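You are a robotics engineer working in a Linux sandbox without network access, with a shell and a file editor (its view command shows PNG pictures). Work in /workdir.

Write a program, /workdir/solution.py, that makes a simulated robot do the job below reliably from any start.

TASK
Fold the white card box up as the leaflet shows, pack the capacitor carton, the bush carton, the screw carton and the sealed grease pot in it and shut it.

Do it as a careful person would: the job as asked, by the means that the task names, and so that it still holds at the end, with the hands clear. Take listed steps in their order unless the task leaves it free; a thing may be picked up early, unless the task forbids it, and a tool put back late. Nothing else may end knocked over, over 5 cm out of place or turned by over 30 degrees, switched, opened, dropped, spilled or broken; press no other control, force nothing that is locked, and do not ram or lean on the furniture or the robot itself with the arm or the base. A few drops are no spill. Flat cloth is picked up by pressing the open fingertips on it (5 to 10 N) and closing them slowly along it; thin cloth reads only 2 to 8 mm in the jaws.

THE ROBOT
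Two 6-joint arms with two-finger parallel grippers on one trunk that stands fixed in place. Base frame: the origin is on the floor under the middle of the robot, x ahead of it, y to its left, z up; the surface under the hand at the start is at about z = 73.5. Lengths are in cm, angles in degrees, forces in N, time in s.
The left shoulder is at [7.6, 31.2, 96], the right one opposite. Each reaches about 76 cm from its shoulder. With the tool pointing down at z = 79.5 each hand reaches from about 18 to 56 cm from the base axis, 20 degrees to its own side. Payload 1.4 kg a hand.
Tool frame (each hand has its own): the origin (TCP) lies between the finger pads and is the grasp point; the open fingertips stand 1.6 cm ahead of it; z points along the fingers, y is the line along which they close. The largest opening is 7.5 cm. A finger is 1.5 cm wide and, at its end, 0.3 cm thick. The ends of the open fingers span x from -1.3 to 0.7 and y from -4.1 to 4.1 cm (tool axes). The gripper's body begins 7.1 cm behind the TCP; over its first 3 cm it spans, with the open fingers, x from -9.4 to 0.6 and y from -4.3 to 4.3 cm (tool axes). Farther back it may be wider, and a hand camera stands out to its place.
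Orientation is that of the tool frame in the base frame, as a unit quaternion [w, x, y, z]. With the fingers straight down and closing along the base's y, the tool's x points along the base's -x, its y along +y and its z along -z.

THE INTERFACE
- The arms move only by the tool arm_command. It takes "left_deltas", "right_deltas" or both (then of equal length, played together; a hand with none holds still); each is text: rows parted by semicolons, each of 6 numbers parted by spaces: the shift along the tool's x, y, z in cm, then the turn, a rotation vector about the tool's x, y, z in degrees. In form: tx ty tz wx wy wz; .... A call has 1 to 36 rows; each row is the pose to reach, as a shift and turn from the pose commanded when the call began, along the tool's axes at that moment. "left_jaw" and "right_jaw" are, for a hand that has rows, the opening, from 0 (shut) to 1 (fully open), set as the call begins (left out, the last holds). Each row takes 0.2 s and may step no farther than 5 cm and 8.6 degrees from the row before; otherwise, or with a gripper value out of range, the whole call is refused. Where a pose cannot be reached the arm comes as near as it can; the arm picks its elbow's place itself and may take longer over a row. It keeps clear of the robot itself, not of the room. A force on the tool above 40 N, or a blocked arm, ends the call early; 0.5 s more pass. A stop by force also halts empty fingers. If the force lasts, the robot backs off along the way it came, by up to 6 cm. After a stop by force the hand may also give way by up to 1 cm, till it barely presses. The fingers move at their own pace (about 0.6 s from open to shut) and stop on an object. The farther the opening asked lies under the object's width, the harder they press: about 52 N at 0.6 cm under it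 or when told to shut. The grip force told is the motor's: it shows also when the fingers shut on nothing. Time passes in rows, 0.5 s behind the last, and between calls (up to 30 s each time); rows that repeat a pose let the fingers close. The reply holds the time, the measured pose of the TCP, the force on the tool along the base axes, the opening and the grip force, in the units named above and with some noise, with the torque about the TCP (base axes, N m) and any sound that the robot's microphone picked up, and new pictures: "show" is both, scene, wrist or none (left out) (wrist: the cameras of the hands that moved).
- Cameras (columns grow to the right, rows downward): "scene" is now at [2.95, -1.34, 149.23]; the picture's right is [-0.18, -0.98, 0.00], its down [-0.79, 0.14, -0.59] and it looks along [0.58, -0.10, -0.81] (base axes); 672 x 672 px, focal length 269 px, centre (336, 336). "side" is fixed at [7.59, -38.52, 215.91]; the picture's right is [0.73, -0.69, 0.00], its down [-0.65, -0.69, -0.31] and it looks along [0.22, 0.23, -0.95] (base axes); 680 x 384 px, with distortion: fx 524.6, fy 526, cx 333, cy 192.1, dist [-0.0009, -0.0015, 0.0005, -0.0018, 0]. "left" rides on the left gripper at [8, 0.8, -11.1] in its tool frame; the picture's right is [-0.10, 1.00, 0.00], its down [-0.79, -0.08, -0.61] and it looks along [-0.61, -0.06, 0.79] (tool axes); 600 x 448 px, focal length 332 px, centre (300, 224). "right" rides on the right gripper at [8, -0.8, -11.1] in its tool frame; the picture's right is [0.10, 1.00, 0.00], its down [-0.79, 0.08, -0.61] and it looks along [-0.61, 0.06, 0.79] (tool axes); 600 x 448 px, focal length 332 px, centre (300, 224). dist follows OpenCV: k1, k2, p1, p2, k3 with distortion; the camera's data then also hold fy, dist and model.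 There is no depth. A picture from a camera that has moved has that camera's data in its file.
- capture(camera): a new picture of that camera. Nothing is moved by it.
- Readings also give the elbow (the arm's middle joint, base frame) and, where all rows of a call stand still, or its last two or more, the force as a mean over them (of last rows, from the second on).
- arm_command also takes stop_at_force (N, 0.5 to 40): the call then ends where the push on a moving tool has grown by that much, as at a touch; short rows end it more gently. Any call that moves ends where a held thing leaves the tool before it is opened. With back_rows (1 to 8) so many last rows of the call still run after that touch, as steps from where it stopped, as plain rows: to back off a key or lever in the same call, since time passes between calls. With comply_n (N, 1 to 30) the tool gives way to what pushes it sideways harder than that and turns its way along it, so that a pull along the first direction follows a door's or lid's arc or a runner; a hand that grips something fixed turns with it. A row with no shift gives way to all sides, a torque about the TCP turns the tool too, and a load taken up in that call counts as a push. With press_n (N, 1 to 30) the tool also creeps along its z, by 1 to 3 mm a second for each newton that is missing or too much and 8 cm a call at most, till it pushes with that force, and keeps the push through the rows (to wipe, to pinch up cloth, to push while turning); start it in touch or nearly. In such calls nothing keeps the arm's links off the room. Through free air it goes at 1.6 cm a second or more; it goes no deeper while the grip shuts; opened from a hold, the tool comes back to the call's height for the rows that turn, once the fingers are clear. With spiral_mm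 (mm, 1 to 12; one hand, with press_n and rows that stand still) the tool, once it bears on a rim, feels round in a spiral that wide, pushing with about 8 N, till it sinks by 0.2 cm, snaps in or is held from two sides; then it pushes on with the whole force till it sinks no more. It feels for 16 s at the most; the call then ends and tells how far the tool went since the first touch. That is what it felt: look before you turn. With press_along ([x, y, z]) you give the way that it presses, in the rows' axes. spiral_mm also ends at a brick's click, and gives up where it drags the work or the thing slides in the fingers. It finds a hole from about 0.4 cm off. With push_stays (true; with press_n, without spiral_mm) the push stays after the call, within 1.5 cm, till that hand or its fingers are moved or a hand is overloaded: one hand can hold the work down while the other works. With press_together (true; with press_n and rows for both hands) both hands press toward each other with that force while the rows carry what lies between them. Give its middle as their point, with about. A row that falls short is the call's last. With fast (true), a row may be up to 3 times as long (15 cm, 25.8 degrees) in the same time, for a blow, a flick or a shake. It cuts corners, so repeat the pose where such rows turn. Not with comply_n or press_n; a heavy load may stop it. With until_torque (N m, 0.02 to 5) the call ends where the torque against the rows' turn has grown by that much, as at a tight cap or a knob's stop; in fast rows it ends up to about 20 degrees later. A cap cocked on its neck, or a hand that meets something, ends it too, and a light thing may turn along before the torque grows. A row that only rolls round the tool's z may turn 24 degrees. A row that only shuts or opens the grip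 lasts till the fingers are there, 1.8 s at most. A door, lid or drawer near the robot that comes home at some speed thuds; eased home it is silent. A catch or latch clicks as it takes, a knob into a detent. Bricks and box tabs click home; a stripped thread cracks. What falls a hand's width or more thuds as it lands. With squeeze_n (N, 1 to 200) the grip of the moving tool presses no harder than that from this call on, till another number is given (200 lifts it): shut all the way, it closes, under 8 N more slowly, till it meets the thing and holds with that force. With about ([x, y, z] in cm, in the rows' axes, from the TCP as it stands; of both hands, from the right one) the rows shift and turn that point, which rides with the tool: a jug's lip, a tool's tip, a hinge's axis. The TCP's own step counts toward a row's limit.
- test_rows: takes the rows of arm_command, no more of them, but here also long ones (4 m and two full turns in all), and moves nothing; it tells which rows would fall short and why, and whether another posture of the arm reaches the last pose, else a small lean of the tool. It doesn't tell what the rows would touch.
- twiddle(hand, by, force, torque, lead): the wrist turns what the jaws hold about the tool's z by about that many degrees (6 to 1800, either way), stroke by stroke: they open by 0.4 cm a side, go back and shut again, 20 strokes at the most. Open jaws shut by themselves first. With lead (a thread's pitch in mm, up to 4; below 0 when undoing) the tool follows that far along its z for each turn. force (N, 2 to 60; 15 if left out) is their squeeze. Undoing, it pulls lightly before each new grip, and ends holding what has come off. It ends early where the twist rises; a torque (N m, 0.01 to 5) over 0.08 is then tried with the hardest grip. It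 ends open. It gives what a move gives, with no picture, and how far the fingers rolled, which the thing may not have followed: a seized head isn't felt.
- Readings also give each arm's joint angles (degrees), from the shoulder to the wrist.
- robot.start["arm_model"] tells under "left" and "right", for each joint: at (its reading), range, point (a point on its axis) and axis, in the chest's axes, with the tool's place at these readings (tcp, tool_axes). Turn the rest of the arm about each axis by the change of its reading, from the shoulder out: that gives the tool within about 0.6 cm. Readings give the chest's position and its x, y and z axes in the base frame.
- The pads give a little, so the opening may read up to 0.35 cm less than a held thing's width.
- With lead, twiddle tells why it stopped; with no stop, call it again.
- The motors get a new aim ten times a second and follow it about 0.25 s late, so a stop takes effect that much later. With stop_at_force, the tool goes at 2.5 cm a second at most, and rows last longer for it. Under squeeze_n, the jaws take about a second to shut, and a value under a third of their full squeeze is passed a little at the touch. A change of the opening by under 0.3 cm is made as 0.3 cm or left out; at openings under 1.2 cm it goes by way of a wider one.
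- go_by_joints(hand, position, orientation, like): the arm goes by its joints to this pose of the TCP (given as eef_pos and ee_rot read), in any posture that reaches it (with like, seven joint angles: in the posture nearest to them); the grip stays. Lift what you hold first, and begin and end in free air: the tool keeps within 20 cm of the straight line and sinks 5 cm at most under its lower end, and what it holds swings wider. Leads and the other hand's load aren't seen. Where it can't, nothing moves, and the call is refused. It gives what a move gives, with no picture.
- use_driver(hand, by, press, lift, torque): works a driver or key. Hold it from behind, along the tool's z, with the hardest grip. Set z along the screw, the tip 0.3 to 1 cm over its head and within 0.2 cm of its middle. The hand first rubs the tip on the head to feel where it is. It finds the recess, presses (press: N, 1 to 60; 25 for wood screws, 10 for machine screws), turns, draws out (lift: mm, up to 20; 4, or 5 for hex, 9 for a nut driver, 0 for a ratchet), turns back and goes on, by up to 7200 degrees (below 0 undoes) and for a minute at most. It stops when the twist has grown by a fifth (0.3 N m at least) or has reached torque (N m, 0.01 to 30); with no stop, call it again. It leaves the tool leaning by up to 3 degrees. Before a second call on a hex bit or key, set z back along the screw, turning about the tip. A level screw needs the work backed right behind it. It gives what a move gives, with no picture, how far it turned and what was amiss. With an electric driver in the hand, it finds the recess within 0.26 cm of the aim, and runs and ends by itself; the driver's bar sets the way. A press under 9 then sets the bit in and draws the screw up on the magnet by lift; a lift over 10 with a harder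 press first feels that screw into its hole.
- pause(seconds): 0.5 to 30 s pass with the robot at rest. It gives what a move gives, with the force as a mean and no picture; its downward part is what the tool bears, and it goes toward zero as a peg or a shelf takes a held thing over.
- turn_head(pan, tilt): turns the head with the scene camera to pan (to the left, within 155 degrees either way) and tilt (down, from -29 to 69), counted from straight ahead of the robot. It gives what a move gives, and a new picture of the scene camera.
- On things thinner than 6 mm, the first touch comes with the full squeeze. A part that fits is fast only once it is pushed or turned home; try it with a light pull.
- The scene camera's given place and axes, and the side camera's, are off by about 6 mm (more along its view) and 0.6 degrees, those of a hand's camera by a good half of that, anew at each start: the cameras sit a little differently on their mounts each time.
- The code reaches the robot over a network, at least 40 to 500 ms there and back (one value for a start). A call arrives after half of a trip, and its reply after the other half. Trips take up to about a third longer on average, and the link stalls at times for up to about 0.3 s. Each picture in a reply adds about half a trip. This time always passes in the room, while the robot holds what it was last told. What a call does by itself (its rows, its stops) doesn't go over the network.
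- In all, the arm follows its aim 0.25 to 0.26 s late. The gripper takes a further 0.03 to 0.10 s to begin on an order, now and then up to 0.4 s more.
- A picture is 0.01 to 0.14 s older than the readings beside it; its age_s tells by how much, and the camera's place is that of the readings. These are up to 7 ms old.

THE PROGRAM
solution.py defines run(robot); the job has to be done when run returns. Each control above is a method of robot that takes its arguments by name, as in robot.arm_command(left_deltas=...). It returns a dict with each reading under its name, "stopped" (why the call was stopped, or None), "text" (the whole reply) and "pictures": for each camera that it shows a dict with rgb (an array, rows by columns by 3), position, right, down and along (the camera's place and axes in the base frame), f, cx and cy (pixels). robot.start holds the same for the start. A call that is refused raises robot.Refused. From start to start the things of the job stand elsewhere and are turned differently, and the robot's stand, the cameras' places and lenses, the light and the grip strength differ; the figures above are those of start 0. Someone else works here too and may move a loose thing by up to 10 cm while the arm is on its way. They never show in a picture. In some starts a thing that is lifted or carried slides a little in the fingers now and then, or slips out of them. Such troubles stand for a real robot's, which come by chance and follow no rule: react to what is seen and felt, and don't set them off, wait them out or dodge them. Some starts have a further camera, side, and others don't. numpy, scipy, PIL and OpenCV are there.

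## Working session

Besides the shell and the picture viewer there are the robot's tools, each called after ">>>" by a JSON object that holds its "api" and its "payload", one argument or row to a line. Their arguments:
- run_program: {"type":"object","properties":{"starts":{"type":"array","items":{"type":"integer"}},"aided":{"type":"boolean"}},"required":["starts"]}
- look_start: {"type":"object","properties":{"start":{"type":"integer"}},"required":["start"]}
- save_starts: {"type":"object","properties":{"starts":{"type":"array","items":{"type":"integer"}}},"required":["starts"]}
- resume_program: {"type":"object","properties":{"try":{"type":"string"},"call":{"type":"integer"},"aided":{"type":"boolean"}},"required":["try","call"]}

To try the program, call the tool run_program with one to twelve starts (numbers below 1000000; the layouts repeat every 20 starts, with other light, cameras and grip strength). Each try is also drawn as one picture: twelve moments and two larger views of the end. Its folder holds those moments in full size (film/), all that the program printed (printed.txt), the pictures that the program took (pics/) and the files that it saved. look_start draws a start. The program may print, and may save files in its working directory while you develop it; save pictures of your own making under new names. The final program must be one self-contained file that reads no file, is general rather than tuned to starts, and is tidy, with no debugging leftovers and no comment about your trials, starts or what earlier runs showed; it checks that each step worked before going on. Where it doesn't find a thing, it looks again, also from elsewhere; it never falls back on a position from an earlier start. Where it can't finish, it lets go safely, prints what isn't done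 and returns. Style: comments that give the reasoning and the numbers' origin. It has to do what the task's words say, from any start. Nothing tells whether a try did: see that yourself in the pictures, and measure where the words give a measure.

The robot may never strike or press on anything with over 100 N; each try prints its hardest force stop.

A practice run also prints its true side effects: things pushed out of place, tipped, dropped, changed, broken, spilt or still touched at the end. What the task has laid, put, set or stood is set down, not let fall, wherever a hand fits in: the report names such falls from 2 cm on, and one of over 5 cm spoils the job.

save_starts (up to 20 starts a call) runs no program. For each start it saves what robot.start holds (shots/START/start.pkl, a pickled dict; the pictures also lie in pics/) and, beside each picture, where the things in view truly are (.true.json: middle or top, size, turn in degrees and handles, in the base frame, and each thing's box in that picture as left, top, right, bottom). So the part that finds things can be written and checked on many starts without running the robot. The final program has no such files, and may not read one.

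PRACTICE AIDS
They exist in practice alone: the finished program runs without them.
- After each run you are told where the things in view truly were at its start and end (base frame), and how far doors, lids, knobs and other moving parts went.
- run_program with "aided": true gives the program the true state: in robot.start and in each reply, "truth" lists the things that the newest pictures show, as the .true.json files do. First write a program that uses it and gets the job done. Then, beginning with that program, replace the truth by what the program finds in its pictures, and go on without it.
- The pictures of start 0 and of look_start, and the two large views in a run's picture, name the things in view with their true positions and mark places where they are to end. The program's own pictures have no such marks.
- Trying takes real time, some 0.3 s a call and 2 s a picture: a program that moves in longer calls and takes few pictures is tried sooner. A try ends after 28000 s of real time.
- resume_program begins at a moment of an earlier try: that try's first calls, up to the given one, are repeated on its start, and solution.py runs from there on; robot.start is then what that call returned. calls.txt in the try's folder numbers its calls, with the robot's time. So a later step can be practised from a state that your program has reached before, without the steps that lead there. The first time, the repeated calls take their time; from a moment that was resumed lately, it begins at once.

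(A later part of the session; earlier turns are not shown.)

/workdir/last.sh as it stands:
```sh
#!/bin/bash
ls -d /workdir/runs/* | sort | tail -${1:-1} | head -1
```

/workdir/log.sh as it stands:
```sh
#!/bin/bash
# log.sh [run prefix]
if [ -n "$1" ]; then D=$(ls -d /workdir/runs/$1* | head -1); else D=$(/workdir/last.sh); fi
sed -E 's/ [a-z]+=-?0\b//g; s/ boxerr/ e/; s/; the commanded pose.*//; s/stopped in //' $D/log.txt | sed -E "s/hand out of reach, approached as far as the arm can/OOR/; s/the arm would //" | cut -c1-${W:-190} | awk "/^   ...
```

```bash
cd /workdir; cat src/k_lid.py src/m_run.py src/z_dev.py
```

```text
# ---------------------------------------------------------------------------------------------------------------------
# Leaflet steps 7 to 9: back wall, wings, flap and lid
# ---------------------------------------------------------------------------------------------------------------------

def heading(angle):
    """The direction in which a panel of the lid's chain points when the creases before it add up to that angle."""
    return V(0, cos(angle), sin(angle))


def lid_point(back, lid, along, out=0):
    """The point so far along the lid and so far off its outer face."""
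    return V(0, 8.65, T / 2) + 5.25 * heading(back) + along * heading(back + lid) + (out + T / 2) * heading(back + lid - 90)


def front_pose(point, lean=0):
    """The left hand's pose for work on the front wall and the flap: jaws across the wall, leaning out of the box."""
    return Pose(point + 1.5 * X, rot(X, lean) @ frame(-Z - .5 * X, X))


def pushing(back, lid, along=15, clear=0, gap=0):
    """The right hand's leading finger behind the lid. While the lid is flatter than the finger, its side bears on the lid's end."""
    out = .3 + (16.45 - along) * np.tan(np.radians(max(0, 52 - back - lid)))
    return Pose(lid_point(back, lid, along, out + clear) + 1.5 * X + heading(-45) * gap / 2, frame(-Z - Y - .8 * X, X))


def tell(cell, t, cam='scene'): #D
    cell.picture(cam); cell.keep() #D
    print(cell.n, t, 'R', cell.pose('right').tip[1:], cell.force('right').round(), 'L', cell.pose('left').tip[1:], cell.force('left').round(), 'box', (cell.tbox - cell.x[BOX])[:2], #D
          ' '.join('%s %.0f' % (short(n), cell.true.get(n, -1)) for n in ('back', 'lid', 'flap', 'near wing', 'far wing'))) #D


def crease_lid(cell):
    """Wings and flap are creased while the table still backs the lid. The wings have to rest upright to enter the box.
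    The flap is left at about 55 degrees, for it is its spring against the front wall that holds the lid shut."""
    park(cell, 'left')
    for name, enough, goal in (('far wing', 86, 166), ('near wing', 86, 166), ('flap', 45, 108)):
        pinch_up(cell, name, enough, goal)


def hold_front(cell):
    """The box weighs far less than it takes to bend its back crease, so the left hand clamps it."""
    approach(cell, 'left', lambda: front_pose(V(0, -8.33, 8)), height=10, gap=3.5, squeeze_n=30)
    grip = front_pose(V(0, -8.33, 2.5))
    cell.move('left', grip, step=1.5)
    cell.move('left', *[grip] * 5, gap=0)
    if not .5 < cell.gap('left') < 1.3:
        raise Trouble('the left hand has missed the front wall')


def lift_lid(cell):
    """Lifts the lid by its flap as far as the arm reaches. It then rests high enough for a finger to get behind it."""
    flap = cell.fold('flap')

    def grip(total, off=0):
        lid = min(total / 5, 11)                            # the lid's own crease gives a little
        tip = lid_point(total - lid, lid, 16.4, -T / 2) + (1.3 + off) * heading(total + flap) - X
        return Pose(tip, frame(-heading(total + flap) - .35 * X, X))

    cell.travel('right', grip(0, 5.5), gap=3, squeeze_n=15)
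    cell.loosen(.2, .5)
    cell.look('right')
    cell.move('right', grip(0), step=1.5)
    cell.move('right', *[grip(0)] * 5, gap=0)
    cell.move('right', *[grip(total) for total in (*range(5, 81, 5), *range(75, 24, -5))])
    cell.move('right', *[grip(25)] * 3, grip(25, 6), gap=4)
    cell.settle('right')
    cell.expect('back', 21, 6)
    cell.expect('lid', 0, 2)


def outside_lid(total):
    """A place behind the lid and beyond the arc of its flap."""
    return Pose(lid_point(total, 0, 21.5, 2) + 1.5 * X, pushing(0, 0).R)


def sweep_lid(cell):
    """Gets behind the lid and pushes it up to 66 degrees. The lid's own crease takes a seventh of the angle."""
    cell.travel('right', cell.upright('right', V(3, 18, 23)), height=23, gap=0)
    cell.expect('back', cell.fold('back'), 6)
    found = cell.look('right', 'back', range(0, 61, 15))
    print(cell.n, 'behind', found, cell.state()) #D
    total = cell.fold('back') + cell.fold('lid')
    if total < 14:
        raise Trouble('the lid has not come up')
    cell.travel('right', outside_lid(total), height=outside_lid(total).tip[2] + 7)
    cell.move('right', pushing(total, 0, clear=1.2), *[pushing(angle * 6 / 7, angle / 7) for angle in np.linspace(total, 66, 7)], step=2)


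def raise_back(cell):
    """Creases the back wall upright. It springs back half way, which leaves the box open for packing."""
    park(cell, 'right')
    hold_front(cell)
    if cell.fold('back') < 14:
        lift_lid(cell)
    sweep_lid(cell)
    way = [pushing(*step) for step in ((66, 9, 14), (74, 9, 11.5), (83, 8, 8.5))]
    cell.move('right', *way, way[-1], step=2)
    tell(cell, 'upright') #D
    cell.move('right', *way[::-1], pushing(56, 5), pushing(45, 0), pushing(40, 0, clear=1.2), outside_lid(40), step=2)
    cell.move('left', *[front_pose(V(0, -8.33, 2.5))] * 3, front_pose(V(0, -8.33, 8)), gap=2.6, step=1.5)
    cell.settle('left')
    cell.expect('back', 43, 5)
    cell.expect('lid', 0, 3)
    tell(cell, 'free') #D


def cornered(lid, behind):
    """The right hand's leading finger on the lid, and its other one so far behind the back wall."""
    return pushing(90, lid, (5.3 - behind) / sin(lid), gap=OPEN)


def lower_lid(cell):
    """Brings the back wall up and the lid down to 66 degrees, where the push is steep enough for the table's friction
    to hold the box. Till then the left jaws straddle the front wall, leaning out of the flap's way."""
    gap = 1.7

    def straddle(lean, height, off=0):
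        return front_pose(V(0, -8.83, height) + heading(lean) * gap / 2 + heading(lean + 90) * off, lean)

    cell.move('right', *[pushing(back, 10, along, gap=OPEN) for back, along in ((66, 14), (70, 13.5), (74, 12.5), (77, 11.5))],
              step=2, gap=OPEN)
    cell.move('left', *[straddle(0, 2.5)] * 2, straddle(0, 4.3), straddle(18, 4.5), straddle(35, 4.6), *[straddle(48, 4.6)] * 2,
              gap=gap, step=1, swing=5)
    tell(cell, 'guide') #D
    cell.move('right', *[pushing(*step, gap=OPEN) for step in ((84, 10, 10.5), (90, 12, 10), (90, 19, 9.3), (90, 26, 8.5), (90, 33, 7.5))],
              *[cornered(lid, 1.2) for lid in (40, 48, 56)], cornered(62, .6), *[cornered(68, -.3)] * 2, step=.8)
    tell(cell, 'cornered') #D
    cell.move('left', straddle(48, 4.6, 2), straddle(48, 4.6, 5), front_pose(V(1.5, -14, 10), 40), front_pose(V(6.5, -13, 11), 25), step=1.5)
    for name, angle, spread in (('back', 90, 1), ('lid', 64, 6), ('flap', cell.fold('flap'), 4)):
        cell.expect(name, angle, spread)
    cell.loosen(.5, 1.5)
    found = cell.look('left', 'flap')
    print(cell.n, 'seen', found, cell.state(), cell.spread('lid')) #D
    tell(cell, 'seen') #D


def tucking(lid, flap, lean=15, depth=3.0, off=0):
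    """One left fingertip on the lid and the other so far down the flap. Gives the pose and the opening."""
    angle = 88 + lid + flap                                 # pushed from the front, the back wall gives 2 degrees
    on_flap = lid_point(88, lid, 16.45, -T / 2) + depth * heading(angle) + T / 2 * heading(angle - 90)
    gap = (lid_point(88, lid, 0) - on_flap) @ heading(lid - 2) / cos(lid - 2 - lean)
    return front_pose(on_flap + gap / 2 * heading(lean) + (.2 + off) * heading(lean + 90), lean), gap


def tuck_flap(cell):
    """The left jaws fork the lid's front edge, turn the flap in and bring it down behind the front wall. The flap needs
    93 degrees to clear the wall and loses its spring beyond 120, so it is aimed between them. The right hand backs the box."""
    lid, flap = cell.fold('lid'), cell.fold('flap')
    above = tucking(lid, flap, off=2.5)[0]
    cell.move('left', Pose(V(8, -13, above.tip[2] + 1), above.R), Pose(above.tip + Z, above.R), above, gap=5.2)
    cell.move('left', tucking(lid, flap)[0], tucking((lid + 70) / 2, flap + 10)[0], tucking(70, 76)[0], step=.7)
    cell.move('right', *[cornered(68, -.1)] * 2, step=.5)
    tell(cell, 'down') #D
    push, backstop, origin = V(0, 0, 0), cell.world(cell.pose('right'))[0], cell.x[:2].copy()
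    for step in ((70, 86), (70, 96), (71, 104), (72, 108, 16), (74, 108, 18, 2.9), (77, 106, 21, 2.6), (80, 100, 24, 2.2)):
        pose, gap = tucking(*step)
        for _ in range(2):
            push = cell.follow('left', pose, push, gap)
            cell.x[:2] = origin + (cell.world(cell.pose('right'))[0] - backstop)[:2]
        tell(cell, 'tuck %s' % (step[:2],), 'left') #D
    cell.move('left', *[on_lid(81)] * 2, gap=OPEN)
    cell.move('left', on_lid(86), *[on_lid(92)] * 2, step=.5)
    tell(cell, 'shut') #D
    cell.move('left', on_lid(92, 1), on_lid(92, 6), step=.7)
    behind = cell.pose('right')
    cell.move('right', Pose(behind.tip + V(0, 3, 3), behind.R), Pose(behind.tip + V(0, 8, 10), behind.R))
    tell(cell, 'off') #D


def on_lid(lid, off=0):
    """The open left hand's inner fingertip on the lid, 3.5 cm from its front edge."""
    return front_pose(lid_point(88, lid, 13, .2 + off) - heading(15) * OPEN / 2, 15)


def shut_box(cell):
    park(cell, 'right')
    hold_front(cell)
    sweep_lid(cell)
    lower_lid(cell)
    tuck_flap(cell)
    for name, angle in (('back', 89), ('lid', 92), ('flap', 87)):
        cell.expect(name, angle, 3)
    park(cell, 'right')
    cell.travel('left', cell.upright('left', V(6, -12, 14)), gap=OPEN)
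    cell.loosen(.5, 1.5)
    print(cell.n, 'final', cell.look('left'), cell.state(), cell.spread('lid')) #D
    park(cell, 'left')
    tell(cell, 'parked') #D


# ---------------------------------------------------------------------------------------------------------------------
# The job
# ---------------------------------------------------------------------------------------------------------------------

def pack_all(cell):
    """The left hand reaches all of the box's floor only while the box's middle is within 51 cm of that arm's base."""
    park(cell, 'left')
    x = max(39, cell.table.edge[0] + 9)
    place(cell, V(x, 30 - np.sqrt(50.8 ** 2 - (x - 6) ** 2), 183))
    park(cell, 'right')
    packer = Packer(cell)
    for name in ITEMS:
        packer.pack(name)


STEPS = (('finding the card', survey), ('the side walls', fold_side_walls), ('the ears', fold_ears), ('the front wall', fold_front),
         ('creasing the wings and the flap', crease_lid), ('the back wall', raise_back), ('packing', pack_all), ('shutting the lid', shut_box))


def run(robot):
    cell = Cell(robot)
    first = cell.begin() #D
    for done, (name, step) in enumerate(STEPS):
        if done < first: continue #D
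        for attempt in range(3):
            try:
                cell.mark(name) #D
                if attempt and done:
                    relocate(cell, 'right')
                step(cell)
                break
            except (Trouble, np.linalg.LinAlgError) as trouble:
                print('%s: %s' % (name, trouble))
                let_go(cell)
                if attempt >= TRIES - 1: return #D
        else:
            print('Not done:', ', '.join(name for name, _ in STEPS[done:]))
            return
    print('The box is folded, packed and shut.')
import pickle, builtins, os, zlib
np.set_printoptions(precision=2, suppress=True, linewidth=200)
_log = open('log.txt', 'w')
def print(*a): builtins.print(*a, file=_log, flush=True)
TRUE = {'left side': 'far', 'right side': 'near', 'left front ear': 'far front', 'left back ear': 'far back', 'right front ear': 'near front', 'right back ear': 'near back',
        'front wall': 'front', 'wall top': 'top', 'inner wall': 'inner', 'back wall': 'back', 'lid': 'lid', 'left lid wing': 'far wing', 'right lid wing': 'near wing'}
short = lambda n: ''.join(w[0] for w in n.split()) if ' ' in n else n
_Cell = Cell
class Cell(_Cell):
    def __init__(s, robot):
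        _Cell.__init__(s, robot); s.n = 0; s.true = {}; s.tbox = None; s.things = {}; s.note(robot.start); s.rec = []
    def note(s, o):
        t = o.get('truth')
        if isinstance(t, dict): t = t.get('things', t)
        for x in t or []:
            n = x['name'].replace('white card box', '').strip(); s.things[n] = x
            if n == '': s.tbox = V(*x['centre'][:2], x['yaw'])
            if 'now' in x: s.true[TRUE.get(n, 'flap' if 'flap' in n else n)] = x['now']
        if 'inner' in [TRUE.get(x['name'].replace('white card box', '').strip()) for x in t or []]: s.true['inner'] += s.true.get('top', 0)
    def call(s, name, **a):
        o = _Cell.call(s, name, **a); s.n += 1; s.note(o)
        extra = [l[:150] for l in o['text'].split('\n') if any(k in l for k in ('reach', 'sound', 'heard', 'click', 'thud'))]
        if extra or o.get('stopped'): print('   !', s.n, (o.get('stopped') or '')[:90], extra)
        if 'passed its limit' in (o.get('stopped') or '') and 'stop_at_force' not in a:
            s.stops = getattr(s, 'stops', 0) + 1
            if s.stops > getattr(s, 'allow', 1): raise SystemExit
        return o
    def debug(s, pic, scene):
        im = pic.rgb.copy(); im[..., 2][pic.free == 0] = 110; f = find_edges(pic, *scene, 4)
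        if f is not None:
            for p, e in zip(f[2], abs(f[4]).min(1)): cv2.circle(im, tuple(int(v) for v in np.round(p)), 1, (0, 255, 0) if e < 1.5 else (255, 0, 0), -1)
        cv2.putText(im, str(s.n), (5, 440), 0, .8, (0, 255, 255), 2)
        cv2.imwrite('v%03d.jpg' % s.n, im[..., ::-1])
    def look(s, hand, fold=None, guesses=(), pic=None):
        pic = pic or s.picture(hand)
        pickle.dump(dict(hand=hand, fold=fold, guesses=guesses, x=s.x, P=s.P, shift=s.shift, true=s.true, tbox=s.tbox, last={k: v for k, v in s.last.items() if k not in ('pictures', 'truth')},
                         pic=dict(rgb=cv2.imencode('.png', pic.rgb)[1], f=pic.f, cx=pic.c[0] + .5, cy=pic.c[1] + .5, position=pic.pos, right=pic.axes[:, 0], down=pic.axes[:, 1], along=pic.axes[:, 2])), open('s%03d.pkl' % s.n, 'wb'))
        p = _Cell.look(s, hand, fold, guesses, pic); s.keep()
        return p
    def measure(s, hand, fold, *a, **k):
        n = s.n; ok = _Cell.measure(s, hand, fold, *a, **k)
        print(s.n, fold, 'ok' if ok else 'UNSURE', '+%d' % (s.n - n), s.seen[fold], '%.1f' % s.spread(fold), s.state(fold))
        return ok
    def keep(s):
        if hasattr(s, 'table'): open('table.z', 'wb').write(zlib.compress(pickle.dumps((s.table.edge, np.minimum(s.table.clearance * 10, 60).astype(np.uint8)))))
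        pickle.dump((s.x, s.P, s.shift, s.aim), open('k%03d.pkl' % s.n, 'wb'))
    def load(s):
        s.x, s.P, s.shift, s.aim = pickle.loads(KEPT); s.n = RESUME
        if TABLEMAP:
            s.table = TableMap.__new__(TableMap); s.table.edge, c = pickle.loads(zlib.decompress(TABLEMAP)); s.table.clearance = c / 10
    def state(s, only=None):
        out = ['%s %.0f/%s' % (short(n), s.fold(n), '%.0f' % s.true[n] if n in s.true else '?') for n in HINGES if n == only or abs(s.fold(n) - s.true.get(n, s.fold(n))) > 3 or not only and abs(s.fold(n)) > 1.5]
        e = s.x[BOX] - s.tbox if s.tbox is not None else s.x[BOX].copy(); e[2] = (e[2] + 180) % 360 - 180
        return '[%s] boxerr %.1f %.1f %.1f m%d' % (' '.join(out), *e, sum(g for g, _ in s.seen.values()))
    def items(s, seen):
        out = []
        for n, k in seen.items():
            t = s.things.get(n)
            out.append('%s m%.2f z%.1f%s' % (n[:3], k.misfit, k.foot[2] - TABLE, '' if k.size[2] == ITEMS[n][0][2] else '!') + (' e%.1f,%.1f,%.0f' % (*(k.foot - t['centre'])[:2], 0 if 'pot' in n else (k.yaw - t['yaw'] + 90) % 180 - 90) if t else ' at %s' % k.foot[:2]))
        return ' | '.join(out)
    def from_truth(s):
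        s.x[BOX] = s.tbox; s.loosen(.1, .3)
        for n, a in s.true.items():
            if n in HINGES: s.expect(n, a, 1 if abs(a) > 1 else .05)
    def begin(s):
        s.allow = 4
        if 'RESUME' not in globals(): return 0
        s.load(); s.calibrated = dict.fromkeys(HANDS, True)
        return FIRST
    def mark(s, name):
        s.keep(); print('=====', s.n, name, s.state())
TRIES = 2
```

```bash
cd /workdir; W=200 ./log.sh 083_start41 | sed -n '/the front wall/,$p' | head -70; ls runs/083_start41 | head -5; ls runs/083_start41/film
```

```text
===== 213 the front wall [near 76/76 nf 89/89 nb 91/90 far 77/78 ff 89/89 fb 90/90] e -1.0 -0.9 -1.4 m113
213 pinch inner room 20
223 inner ok +1 (44, 44) 2.7 [inner 6/8] e -1.1 -1.1 -1.7 m139
233 inner ok +1 (40, 40) 2.9 [inner 12/15] e -1.2 -1.1 -1.1 m143
241 inner ok +1 (57, 57) 1.9 [inner 22/24] e -1.0 -1.2 -1.2 m92
249 inner ok +1 (57, 57) 1.7 [inner 30/31] e -0.8 -1.2 -2.2 m91
258 inner ok +1 (57, 57) 1.4 [inner 39/40] e -0.8 -1.1 -2.0 m90
267 inner ok +1 (57, 57) 1.3 [inner 47/48] e -0.9 -1.2 -2.1 m85
281 pin right [ 0.08  3.11 21.7 ] [3.24 2.21 0.09]
281 [top 2/1 inner 47/48 near 82/82 nf 88/88 nb 91/90 far 85/85 ff 89/89 fb 90/90] e -1.2 -1.1 -1.0 m158
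284 hover lead [-19.26   6.8 ] g 2.4 [-2.  1.  2.] front 0 top 1 inner 48 near 82 far 85 nf 88 ff 89
295 up lead [-10.47   8.19] g 0.22 [-5.  5. -1.] front 72 top -2 inner 17 near 82 far 85 nf 88 ff 89
298 let go lead [-12.6  11.5] g 3.04 [ 4. -6. -1.] front 34 top 1 inner 48 near 82 far 85 nf 88 ff 89
304 roll lead [-7.24  7.76] g 5.32 [ 2. -5.  2.] front 81 top 5 inner 71 near 82 far 85 nf 88 ff 89
307 74 90 [ 1. -0. -1.] lead [-6.43  7.19] g 4.56 [ 3. -5.  3.] front 86 top 6 inner 79 near 82 far 85 nf 89 ff 89
309 75 102 [ 1. -0. -1.] lead [-5.76  6.37] g 4.84 [ 3. -5.  3.] front 90 top 8 inner 91 near 82 far 85 nf 91 ff 90
311 76 114 [ 1. -0. -1.] lead [-5.79  5.49] g 4.84 [ 1. -6.  5.] front 90 top 11 inner 108 near 82 far 85 nf 91 ff 91
315 80 126 [ 1. -2. -2.] lead [-5.42  4.31] g 4.24 [ 1. -5.  5.] front 90 top 11 inner 123 near 83 far 85 nf 91 ff 90
319 85 138 [ 2. -2. -4.] lead [-5.74  3.31] g 3.38 [ 2. -4.  9.] front 90 top 17 inner 135 near 84 far 85 nf 91 ff 91
   ! 321 row 2 (left hand): the held thing left the tool
324 88 152 [ 1. -2. -3.] lead [-6.45  1.87] g 2.68 [ 1. -4.  4.] front 90 top 30 inner 155 near 87 far 87 nf 90 ff 90
326 shut lead [-7.92  1.96] g 1.04 [-4.  8.  2.] front 91 top 52 inner 177 near 87 far 87 nf 90 ff 90
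   ! 333 row 9 (left hand): the held thing left the tool
335 pressed [-5.53 -9.39  5.49] [-0.04 -0.3  24.  ] lead [-7.75  1.6 ] g 1.24 [ 0. -1.  1.] front 90 top 69 inner 176 near 88 far 88 nf 90 ff 90
338 eased 0 lead [-7.85  1.43] g 1.32 [-1.  5.  0.] front 90 top 70 inner 178 near 88 far 88 nf 90 ff 90
341 eased 0 lead [-7.77  1.46] g 1.32 [ 0. -1.  0.] front 90 top 70 inner 178 near 88 far 88 nf 90 ff 90
344 eased 0 lead [-7.69  1.56] g 1.32 [ 2. -5.  0.] front 90 top 70 inner 178 near 88 far 88 nf 90 ff 90
347 eased 0 lead [-7.74  1.54] g 1.3 [ 0. -1.  1.] front 90 top 70 inner 178 near 88 far 88 nf 90 ff 90
350 open lead [-6.69  8.96] g 4.02 [-5. 12. -0.] front 86 top 45 inner 139 near 88 far 88 nf 89 ff 89
the front wall: the tabs did not click
===== 352 the front wall [front 90/52 top 80/38 inner 180/112 near 89/82 nf 90/87 nb 91/90 far 89/85 ff 90/88 fb 90/90] e -0.5 -2.6 -2.0 m52
357 approach: look failed [front 90/52 top 80/38 inner 180/112 near 89/82 nf 90/87 nb 90/90 far 89/85 ff 90/88 fb 91/90] e -0.8 -1.4 -1.8 m17
373 pin right [-0.01  2.73 22.5 ] [3.37 2.24 0.1 ]
373 [front 90/52 top 80/38 inner 180/112 near 83/82 nf 90/88 nb 90/90 far 85/85 ff 90/89 fb 91/90] e -1.2 -1.2 -1.7 m49
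380 roll lead [-7.29  7.92] g 5.42 [ 3. -4. -1.] front 52 top 38 inner 112 near 82 far 85 nf 88 ff 89
382 74 90 [-1.  1. -2.] lead [-6.65  7.25] g 4.52 [ 2. -4.  0.] front 52 top 38 inner 112 near 82 far 85 nf 88 ff 89
385 75 102 [-1.  2. -3.] lead [-6.04  6.45] g 4.84 [ 2. -5.  2.] front 52 top 39 inner 113 near 82 far 85 nf 88 ff 89
389 76 114 [-1.  6. -5.] lead [-6.3   5.61] g 4.88 [ 3. -7.  8.] front 46 top 41 inner 114 near 83 far 85 nf 81 ff 89
393 80 126 [ -1.  12. -10.] lead [-6.52  5.14] g 4.2 [ 1. -4. 19.] front 47 top 54 inner 119 near 88 far 86 nf 88 ff 93
397 85 138 [ -2.  14. -14.] lead [-6.85  4.6 ] g 3.58 [ 4. -8. 33.] front 49 top 62 inner 121 near 90 far 89 nf 92 ff 98
the front wall: the inner wall jams on an ear
calls.txt
film
film.png
k000.pkl
k003.pkl
00_0s.png
01_35s.png
02_61s.png
03_98s.png
04_122s.png
05_170s.png
06_212s.png
07_298s.png
08_375s.png
09_521s.png
10_614s.png
11_686s.png
```

```bash
cd /workdir; cat replay.py | head -40; cat sh.py
```

```text
"""replay.py <run prefix> [calls...]: redo the looks of a run offline"""
import sys, glob, os, pickle
src = open('/workdir/lib2.py').read() + open('/workdir/src/z_dev.py').read().replace("_log = open('log.txt', 'w')", "_log = sys.stdout")
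exec(src)
D = glob.glob('/workdir/runs/' + sys.argv[1] + '*')[0]; os.makedirs('/workdir/tmp/rp', exist_ok=True); os.chdir('/workdir/tmp/rp')
for f in glob.glob('v*.jpg'): os.remove(f)
class Rb: pass
def cell_at(f):
    d = pickle.load(open(f, 'rb')); r = Rb(); r.start = d['last']; c = Cell(r)
    c.x, c.P, c.shift, c.true, c.tbox = d['x'], d['P'], d['shift'], d['true'], d['tbox']; c.n = int(f[-7:-4])
    d['pic']['rgb'] = cv2.imdecode(d['pic']['rgb'], 1)
    return c, d, Picture(d['pic'])
if __name__ == '__main__':
    for f in sorted(glob.glob(D + '/s[0-9]*.pkl')):
        if len(sys.argv) > 2 and str(int(f[-7:-4])) not in sys.argv[2:]: continue
        c, d, pic = cell_at(f)
        ok = _Cell.look(c, d['hand'], d.get('fold'), d.get('guesses', ()), pic)
        print(c.n, d.get('fold'), ok, c.seen.get(d.get('fold')), c.state())
    sys.path.append('/workdir'); import dev
    dev.sheet(sorted(glob.glob('v*.jpg'))[:9], '/workdir/tmp/a.png', cols=3, scale=.7)
import sys, glob, os
from dev import *
# usage: sh.py run cam first last [cols] [scale] [crop l t r b]
a = sys.argv
run = a[1] if a[1] != '-' else sorted(glob.glob('runs/*'))[-1]
fs = [f for f in sorted(glob.glob(f'{run}/pics/*.png')) if any(c in os.path.basename(f) for c in a[2].split(',')) and int(a[3]) <= int(os.path.basename(f)[:3]) <= int(a[4])]
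print([os.path.basename(f)[:-4] for f in fs])
sheet(fs, 'tmp/a.png', cols=int(a[5]) if len(a) > 5 else 3, scale=float(a[6]) if len(a) > 6 else .6, crop=tuple(map(int, a[7:11])) if len(a) > 7 else None)
```

```bash
cd /workdir; for s in 40 41 43 46 49 52 55 57; do echo "-- $s"; W=170 ./log.sh 083_start$s | grep -E "shut lead|pressed|eased|open lead|88 152" | head -9; done
```

```text
-- 40
315 88 152 [ 1. -2. -4.] lead [-6.4  2.3] g 2.67 [-3.  5.  6.] front 90 top 26 inner 152 near 87 far 87 nf 90 ff 90
318 shut lead [-7.9   2.27] g 0.82 [ 5. -7.  2.] front 91 top 57 inner 179 near 88 far 88 nf 90 ff 90
327 pressed [-6.16 -9.19  5.46] [-0.43  1.39 23.1 ] lead [-7.84  1.37] g 1.25 [-0. -1.  0.] front 90 top 70 inner 177 near 88 far 88 nf 90 ff 90
330 eased 0 lead [-7.81  1.42] g 1.32 [ 3. -4.  1.] front 90 top 69 inner 179 near 88 far 88 nf 90 ff 90
333 eased 0 lead [-7.88  1.29] g 1.32 [-2.  3. -0.] front 90 top 69 inner 179 near 88 far 88 nf 90 ff 90
336 eased 2 lead [-7.92  1.3 ] g 1.29 [ 2. -1.  1.] front 90 top 81 inner 179 near 89 far 89 nf 90 ff 90
339 open lead [-6.32  8.81] g 3.99 [ 3. -3. -3.] front 90 top 81 inner 179 near 89 far 89 nf 90 ff 90
-- 41
324 88 152 [ 1. -2. -3.] lead [-6.45  1.87] g 2.68 [ 1. -4.  4.] front 90 top 30 inner 155 near 87 far 87 nf 90 ff 90
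326 shut lead [-7.92  1.96] g 1.04 [-4.  8.  2.] front 91 top 52 inner 177 near 87 far 87 nf 90 ff 90
335 pressed [-5.53 -9.39  5.49] [-0.04 -0.3  24.  ] lead [-7.75  1.6 ] g 1.24 [ 0. -1.  1.] front 90 top 69 inner 176 near 88 far 88 nf 90 ff 90
338 eased 0 lead [-7.85  1.43] g 1.32 [-1.  5.  0.] front 90 top 70 inner 178 near 88 far 88 nf 90 ff 90
341 eased 0 lead [-7.77  1.46] g 1.32 [ 0. -1.  0.] front 90 top 70 inner 178 near 88 far 88 nf 90 ff 90
344 eased 0 lead [-7.69  1.56] g 1.32 [ 2. -5.  0.] front 90 top 70 inner 178 near 88 far 88 nf 90 ff 90
347 eased 0 lead [-7.74  1.54] g 1.3 [ 0. -1.  1.] front 90 top 70 inner 178 near 88 far 88 nf 90 ff 90
350 open lead [-6.69  8.96] g 4.02 [-5. 12. -0.] front 86 top 45 inner 139 near 88 far 88 nf 89 ff 89
-- 43
311 88 152 [ 2. -2. -4.] lead [-6.32  2.4 ] g 2.67 [-3.  5.  8.] front 90 top 25 inner 151 near 86 far 86 nf 90 ff 90
314 shut lead [-7.96  2.24] g 0.84 [0. 3. 6.] front 91 top 57 inner 179 near 88 far 88 nf 90 ff 90
323 pressed [-5.98 -9.49  5.59] [-1.16  2.37 23.4 ] lead [-7.78  0.91] g 1.24 [0. 0. 2.] front 90 top 70 inner 177 near 88 far 88 nf 90 ff 90
326 eased 0 lead [-7.74  0.92] g 1.46 [ 3. -6.  1.] front 90 top 70 inner 178 near 88 far 88 nf 90 ff 90
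329 eased 2 lead [-7.81  0.96] g 1.32 [ 0. -0. -0.] front 90 top 81 inner 179 near 89 far 89 nf 90 ff 90
332 open lead [-6.54  8.26] g 4.02 [ 5. -8. -1.] front 90 top 81 inner 179 near 89 far 89 nf 90 ff 90
-- 46
356 88 152 [ -0.   5. -10.] lead [-6.87  2.91] g 2.61 [-1.  0.  7.] front 90 top 27 inner 153 near 87 far 87 nf 90 ff 90
359 shut lead [-8.66  3.02] g 0.84 [-1.  5. -1.] front 90 top 57 inner 179 near 88 far 88 nf 90 ff 90
367 pressed [-5.63 -9.16  5.9 ] [-4.9   3.61 29.8 ] lead [-7.88  1.29] g 1.29 [-0. -1.  0.] front 90 top 55 inner 175 near 88 far 88 nf 90 ff 90
370 eased 0 lead [-8.05  1.31] g 1.32 [-1. -1.  1.] front 90 top 59 inner 176 near 88 far 88 nf 90 ff 90
373 eased 0 lead [-8.24  1.28] g 1.29 [ 1. -2.  1.] front 90 top 75 inner 179 near 89 far 89 nf 90 ff 90
376 eased 0 lead [-8.29  1.28] g 1.26 [ 2. -2.  2.] front 90 top 78 inner 180 near 89 far 89 nf 90 ff 90
379 eased 0 lead [-8.27  1.29] g 1.26 [ 3. -1.  2.] front 90 top 79 inner 179 near 89 far 89 nf 90 ff 90
382 open lead [-6.11  4.09] g 3.99 [ 1. -2.  1.] front 90 top 73 inner 179 near 88 far 88 nf 90 ff 90
427 88 152 [ -4.   8. -14.] lead [-6.7   2.89] g 2.7 [-2.  1.  1.] front 90 top 70 inner 179 near 88 far 88 nf 90 ff 90
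-- 49
312 88 152 [ 2. -1. -5.] lead [-6.49  2.03] g 2.68 [-2.  4.  5.] front 90 top 31 inner 154 near 86 far 86 nf 90 ff 90
314 shut lead [-7.97  2.03] g 0.92 [ 7. -9.  3.] front 91 top 55 inner 178 near 87 far 87 nf 90 ff 90
323 pressed [-6.   -9.34  5.57] [ 0.7 -1.1 22.5] lead [-7.96  1.01] g 1.23 [ 1. -2. -0.] front 90 top 69 inner 177 near 88 far 88 nf 90 ff 90
326 eased 0 lead [-8.05  0.95] g 1.28 [-3.  4. -0.] front 90 top 78 inner 179 near 89 far 89 nf 90 ff 90
329 eased 2 lead [-8.    0.93] g 1.28 [ 2. -3. -1.] front 90 top 79 inner 179 near 89 far 89 nf 90 ff 90
332 open lead [-6.43  8.32] g 3.98 [-0. -0. -3.] front 90 top 79 inner 179 near 89 far 89 nf 90 ff 90
-- 52
352 88 152 [ 2. -2. -5.] lead [-6.48  2.25] g 2.68 [ 3. -5.  6.] front 90 top 30 inner 152 near 86 far 86 nf 90 ff 90
355 shut lead [-8.04  2.14] g 0.84 [-6. 10.  1.] front 91 top 57 inner 179 near 88 far 88 nf 90 ff 90
363 pressed [-5.94 -9.38  5.66] [ 0.93  0.97 22.2 ] lead [-7.83  1.61] g 1.27 [ 1. -2.  5.] front 90 top 67 inner 176 near 88 far 88 nf 90 ff 90
366 eased 0 lead [-8.03  1.24] g 1.33 [-1.  2.  0.] front 90 top 69 inner 178 near 88 far 88 nf 90 ff 90
369 eased 0 lead [-8.04  1.06] g 1.27 [-4.  5. -1.] front 90 top 77 inner 179 near 89 far 89 nf 90 ff 90
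372 eased 0 lead [-8.05  1.14] g 1.29 [ 4. -6. -0.] front 90 top 79 inner 179 near 89 far 89 nf 90 ff 90
375 eased 2 lead [-8.02  1.15] g 1.27 [ 3. -6.  0.] front 90 top 80 inner 179 near 89 far 89 nf 90 ff 90
378 open lead [-6.55  8.81] g 3.98 [ 2. -3. -3.] front 90 top 80 inner 179 near 89 far 89 nf 90 ff 90
-- 55
318 88 152 [ 1. -1. -5.] lead [-6.52  1.88] g 2.64 [ 4. -7.  6.] front 90 top 30 inner 155 near 87 far 87 nf 90 ff 90
321 shut lead [-8.12  1.96] g 0.84 [ 4. -6.  1.] front 90 top 57 inner 179 near 88 far 88 nf 90 ff 90
332 pressed [-6.02 -9.41  5.5 ] [-0.6 -0.6 22.3] lead [-7.98  1.4 ] g 1.24 [ 3. -3.  0.] front 90 top 70 inner 178 near 88 far 88 nf 90 ff 90
335 eased 0 lead [-7.92  1.4 ] g 1.3 [ 0. -0.  0.] front 90 top 69 inner 179 near 88 far 88 nf 90 ff 90
338 eased 2 lead [-7.98  1.39] g 1.27 [-0.  1.  1.] front 90 top 80 inner 179 near 89 far 89 nf 90 ff 90
341 open lead [-6.47  8.89] g 3.97 [-1. -1. -2.] front 90 top 80 inner 179 near 89 far 89 nf 90 ff 90
-- 57
339 88 152 [ 0. -0. -5.] lead [-6.49  1.87] g 2.61 [ 2. -3.  5.] front 90 top 31 inner 155 near 87 far 87 nf 90 ff 90
341 shut lead [-7.98  1.95] g 0.9 [-2.  3.  0.] front 91 top 55 inner 179 near 87 far 87 nf 90 ff 90
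350 pressed [-5.63 -9.21  5.57] [ 1.38  4.53 25.  ] lead [-7.93  1.59] g 1.25 [ 1. -1.  1.] front 90 top 70 inner 176 near 88 far 88 nf 90 ff 90
353 eased 0 lead [-7.97  1.52] g 1.25 [-2.  4. -0.] front 90 top 70 inner 178 near 88 far 88 nf 90 ff 90
356 eased 0 lead [-7.84  1.57] g 1.36 [-1.  1.  1.] front 90 top 70 inner 178 near 88 far 88 nf 90 ff 90
359 eased 2 lead [-7.91  1.5 ] g 1.33 [-2.  4. -2.] front 90 top 81 inner 179 near 89 far 89 nf 90 ff 90
362 open lead [-6.43  9.02] g 4.02 [ 1. -3. -1.] front 90 top 81 inner 179 near 89 far 89 nf 90 ff 90
```

```bash
cd /workdir; for s in 46 49 55; do echo "-- $s"; W=190 ./log.sh 083_start$s | sed -n '/creasing the wings/,$p' | head -48; done
```

```text
-- 46
===== 454 creasing the wings and the flap [front 90/90 top 80/80 inner 180/179 near 89/89 nf 90/90 nb 91/91 far 89/89 ff 90/90 fb 90/90] e -1.0 -1.3 -2.2 m57
455 pinch far wing room 16
   ! 464 row 1 (right hand): the force on the tool passed its limit at 51 N (the reading []
   ! 465 row 1 (right hand): the force on the tool passed its limit at 40 N (the reading []
   ! 466 row 2 (right hand): the force on the tool passed its limit at 40 N (the reading ["right OOR: row 2 (row 2: the arm can't take that pose from this posture; short by 0.8 cm and 2.0 de
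-- 49
===== 332 creasing the wings and the flap [front 90/90 top 80/79 inner 180/179 near 89/89 nf 90/90 nb 92/91 far 89/89 ff 90/90 fb 91/91] e 1.2 0.1 2.1 m93
333 pinch far wing room 20
343 far wing ok +1 (42, 42) 1.6 [fw 18/18] e 0.7 -0.1 1.3 m118
352 far wing ok +1 (41, 42) 1.4 [fw 35/35] e 0.8 -0.2 1.4 m89
361 far wing ok +1 (40, 41) 1.0 [fw 59/59] e 0.8 -0.1 1.1 m92
375 far wing ok +1 (27, 29) 1.2 [fw 94/95] e 0.6 -0.1 0.8 m101
375 pinch near wing room 17
386 near wing ok +1 (27, 27) 1.7 [nw 16/16] e 0.7 -0.1 0.7 m102
395 near wing ok +1 (41, 41) 1.3 [nw 32/32] e 0.8 -0.1 1.0 m101
405 near wing ok +1 (41, 41) 1.0 [nw 53/53] e 0.8 -0.1 1.0 m103
420 near wing ok +1 (38, 38) 1.1 [nw 91/92] e 0.8 -0.1 1.0 m114
420 pinch flap room 20
430 flap ok +1 (39, 39) 1.7 [flap 18/18] e 0.8 0.1 1.2 m119
439 flap ok +1 (49, 49) 1.5 [flap 37/38] e 0.9 0.1 1.2 m88
448 flap ok +1 (48, 48) 0.9 [flap 57/58] e 1.0 0.2 1.2 m92
===== 448 the back wall [front 90/90 top 80/79 inner 180/179 flap 57/58 near 89/89 nf 90/90 nb 92/91 nw 91/92 far 89/89 ff 90/90 fb 91/91 fw 95/95] e 1.0 0.2 1.2 m92
461 behind True [front 90/90 top 80/79 inner 180/180 back 20/0 flap 58/57 near 88/89 nf 90/90 nb 92/91 nw 91/92 far 89/89 ff 90/90 fb 91/90 fw 95/95] e 0.7 0.2 1.3 m197
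465 upright R [ 9.86 13.87] [ 3. -1. -1.] L [-8.41  2.67] [-1.  1.  2.] box [-0.74 -0.15] back 81 lid 10 flap 57 nw 92 fw 95
468 free R [30.81 15.81] [ 1. -4.  1.] L [-8.25  7.89] [ 1. -1. -3.] box [-0.74 -0.15] back 81 lid -0 flap 57 nw 92 fw 95
===== 468 packing [front 90/90 top 80/77 inner 180/179 back 43/81 flap 58/57 near 88/89 nf 90/90 nb 92/91 nw 91/92 far 89/89 ff 90/90 fb 91/90 fw 95/95] e 0.7 0.2 1.3 m197
469 place [ 39.    -8.62 183.  ] [ 39.    -8.62 183.  ] off [-1.74 10.93  5.74] [front 90/90 top 80/77 inner 180/179 back 43/29 flap 58/57 near 88/89 nf 90/90 nb 92/91 nw 91/92 far 89/89 ff 
471 approach: look failed [front 90/90 top 80/77 inner 180/179 back 43/20 flap 58/66 near 88/89 nf 90/90 nb 92/91 nw 91/91 far 89/89 ff 90/90 fb 91/90 fw 95/95] e 13.6 -19.3 -51.7 m3
475 survey [ 45.5 -16.   55. ] 0.69703394
packing: the box does not look as it should
   ! 480  ['right OOR: row 7 (row 7: joint 4 at its end (1 is at the shoulder); short by 1.7 cm and 0.0 degrees)']
===== 480 packing [front 90/90 top 80/77 inner 180/179 back 43/21 flap 58/58 near 88/89 nf 90/90 nb 92/91 nw 91/91 far 89/89 ff 90/90 fb 91/90 fw 95/95] e 18.4 -15.8 -174.0 m33
484 survey [ 45.5 -16.   55. ] 0.69868004
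packing: the box does not look as it should
   ! 489  ['right OOR: row 7 (row 7: joint 4 at its end (1 is at the shoulder); short by 0.7 cm and 0.0 degrees)']
-- 55
===== 341 creasing the wings and the flap [front 90/90 top 80/80 inner 180/179 near 89/89 nf 90/90 nb 91/90 far 89/89 ff 90/90 fb 91/91] e 2.3 0.6 2.4 m86
342 pinch far wing room 20
351 far wing ok +1 (43, 43) 1.7 [fw 19/20] e 1.9 0.1 1.4 m90
360 far wing ok +1 (41, 42) 1.3 [fw 37/37] e 1.8 0.1 1.5 m89
370 far wing ok +1 (41, 42) 0.9 [fw 61/61] e 1.8 0.2 1.3 m86
384 far wing ok +1 (28, 30) 1.1 [fw 95/94] e 1.8 0.1 0.6 m69
384 pinch near wing room 16
400 near wing ok +3 (54, 54) 0.7 [nw 20/19] e 1.9 0.3 0.9 m201
409 near wing ok +1 (35, 43) 1.5 [nw 37/36] e 1.9 0.2 1.0 m99
419 near wing ok +1 (25, 41) 2.7 [nw 60/59] e 1.9 0.2 1.3 m103
433 near wing ok +1 (28, 28) 1.2 [nw 90/90] e 1.9 0.2 1.4 m107
433 pinch flap room 20
443 flap ok +1 (41, 41) 1.7 [flap 18/19] e 1.9 0.4 1.4 m120
452 flap ok +1 (48, 48) 1.5 [flap 36/36] e 1.9 0.3 1.3 m92
461 flap ok +1 (48, 48) 0.9 [flap 59/59] e 1.9 0.3 1.2 m95
===== 461 the back wall [front 90/90 top 80/80 inner 180/179 flap 59/59 near 89/89 nf 90/90 nb 91/90 nw 90/90 far 90/89 ff 90/90 fb 91/91 fw 95/94] e 1.9 0.3 1.2 m95
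474 behind True [front 90/90 top 80/79 inner 180/180 back 19/-0 flap 59/59 near 89/89 nf 90/90 nb 91/90 nw 90/90 far 89/89 ff 90/90 fb 91/90 fw 94/94] e 1.7 0.6 1.3 m203
478 upright R [ 9.92 13.79] [1. 1. 0.] L [-8.44  2.26] [ 2. -1. -0.] box [-1.72 -0.47] back 81 lid 10 flap 59 nw 90 fw 94
481 free R [30.63 15.74] [-2.  2. -1.] L [-8.26  7.62] [ 4. -6. -2.] box [-1.72 -0.47] back 81 lid -0 flap 59 nw 90 fw 94
===== 481 packing [front 90/90 top 80/78 inner 180/179 back 43/81 flap 59/59 near 89/89 nf 90/90 nb 91/90 nw 90/90 far 89/89 ff 90/90 fb 91/90 fw 94/94] e 1.7 0.5 1.3 m203
482 place [ 39.    -8.62 183.  ] [ 39.    -8.62 183.  ] off [-2.12 11.81  5.75] [front 90/90 top 80/78 inner 180/179 back 43/28 flap 59/59 near 89/89 nf 90/90 nb 91/90 nw 90/90 far 89/89 ff 
484 approach: look failed [front 90/90 top 80/78 inner 180/179 back 43/16 flap 59/71 near 89/89 nf 90/90 nb 91/90 nw 90/90 far 89/89 ff 90/90 fb 91/90 fw 94/94] e 15.8 -16.6 -57.7 m3
488 survey [ 47.5 -19.5  59. ] 0.7303986
packing: the box does not look as it should
   ! 493  ['right OOR: row 6 (row 6: joint 4 at its end (1 is at the shoulder); short by 1.3 cm and 0.0 degrees)']
===== 493 packing [front 90/90 top 80/78 inner 180/179 back 43/18 flap 59/59 near 89/89 nf 90/90 nb 91/90 nw 90/90 far 89/89 ff 90/90 fb 91/90 fw 94/94] e 22.3 -15.9 -176.0 m32
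497 survey [ 47.5 -19.5  59. ] 0.73014784
packing: the box does not look as it should
   ! 502  ['right OOR: row 5 (row 5: joint 4 at its end (1 is at the shoulder); short by 0.9 cm and 0.0 degrees)']
```

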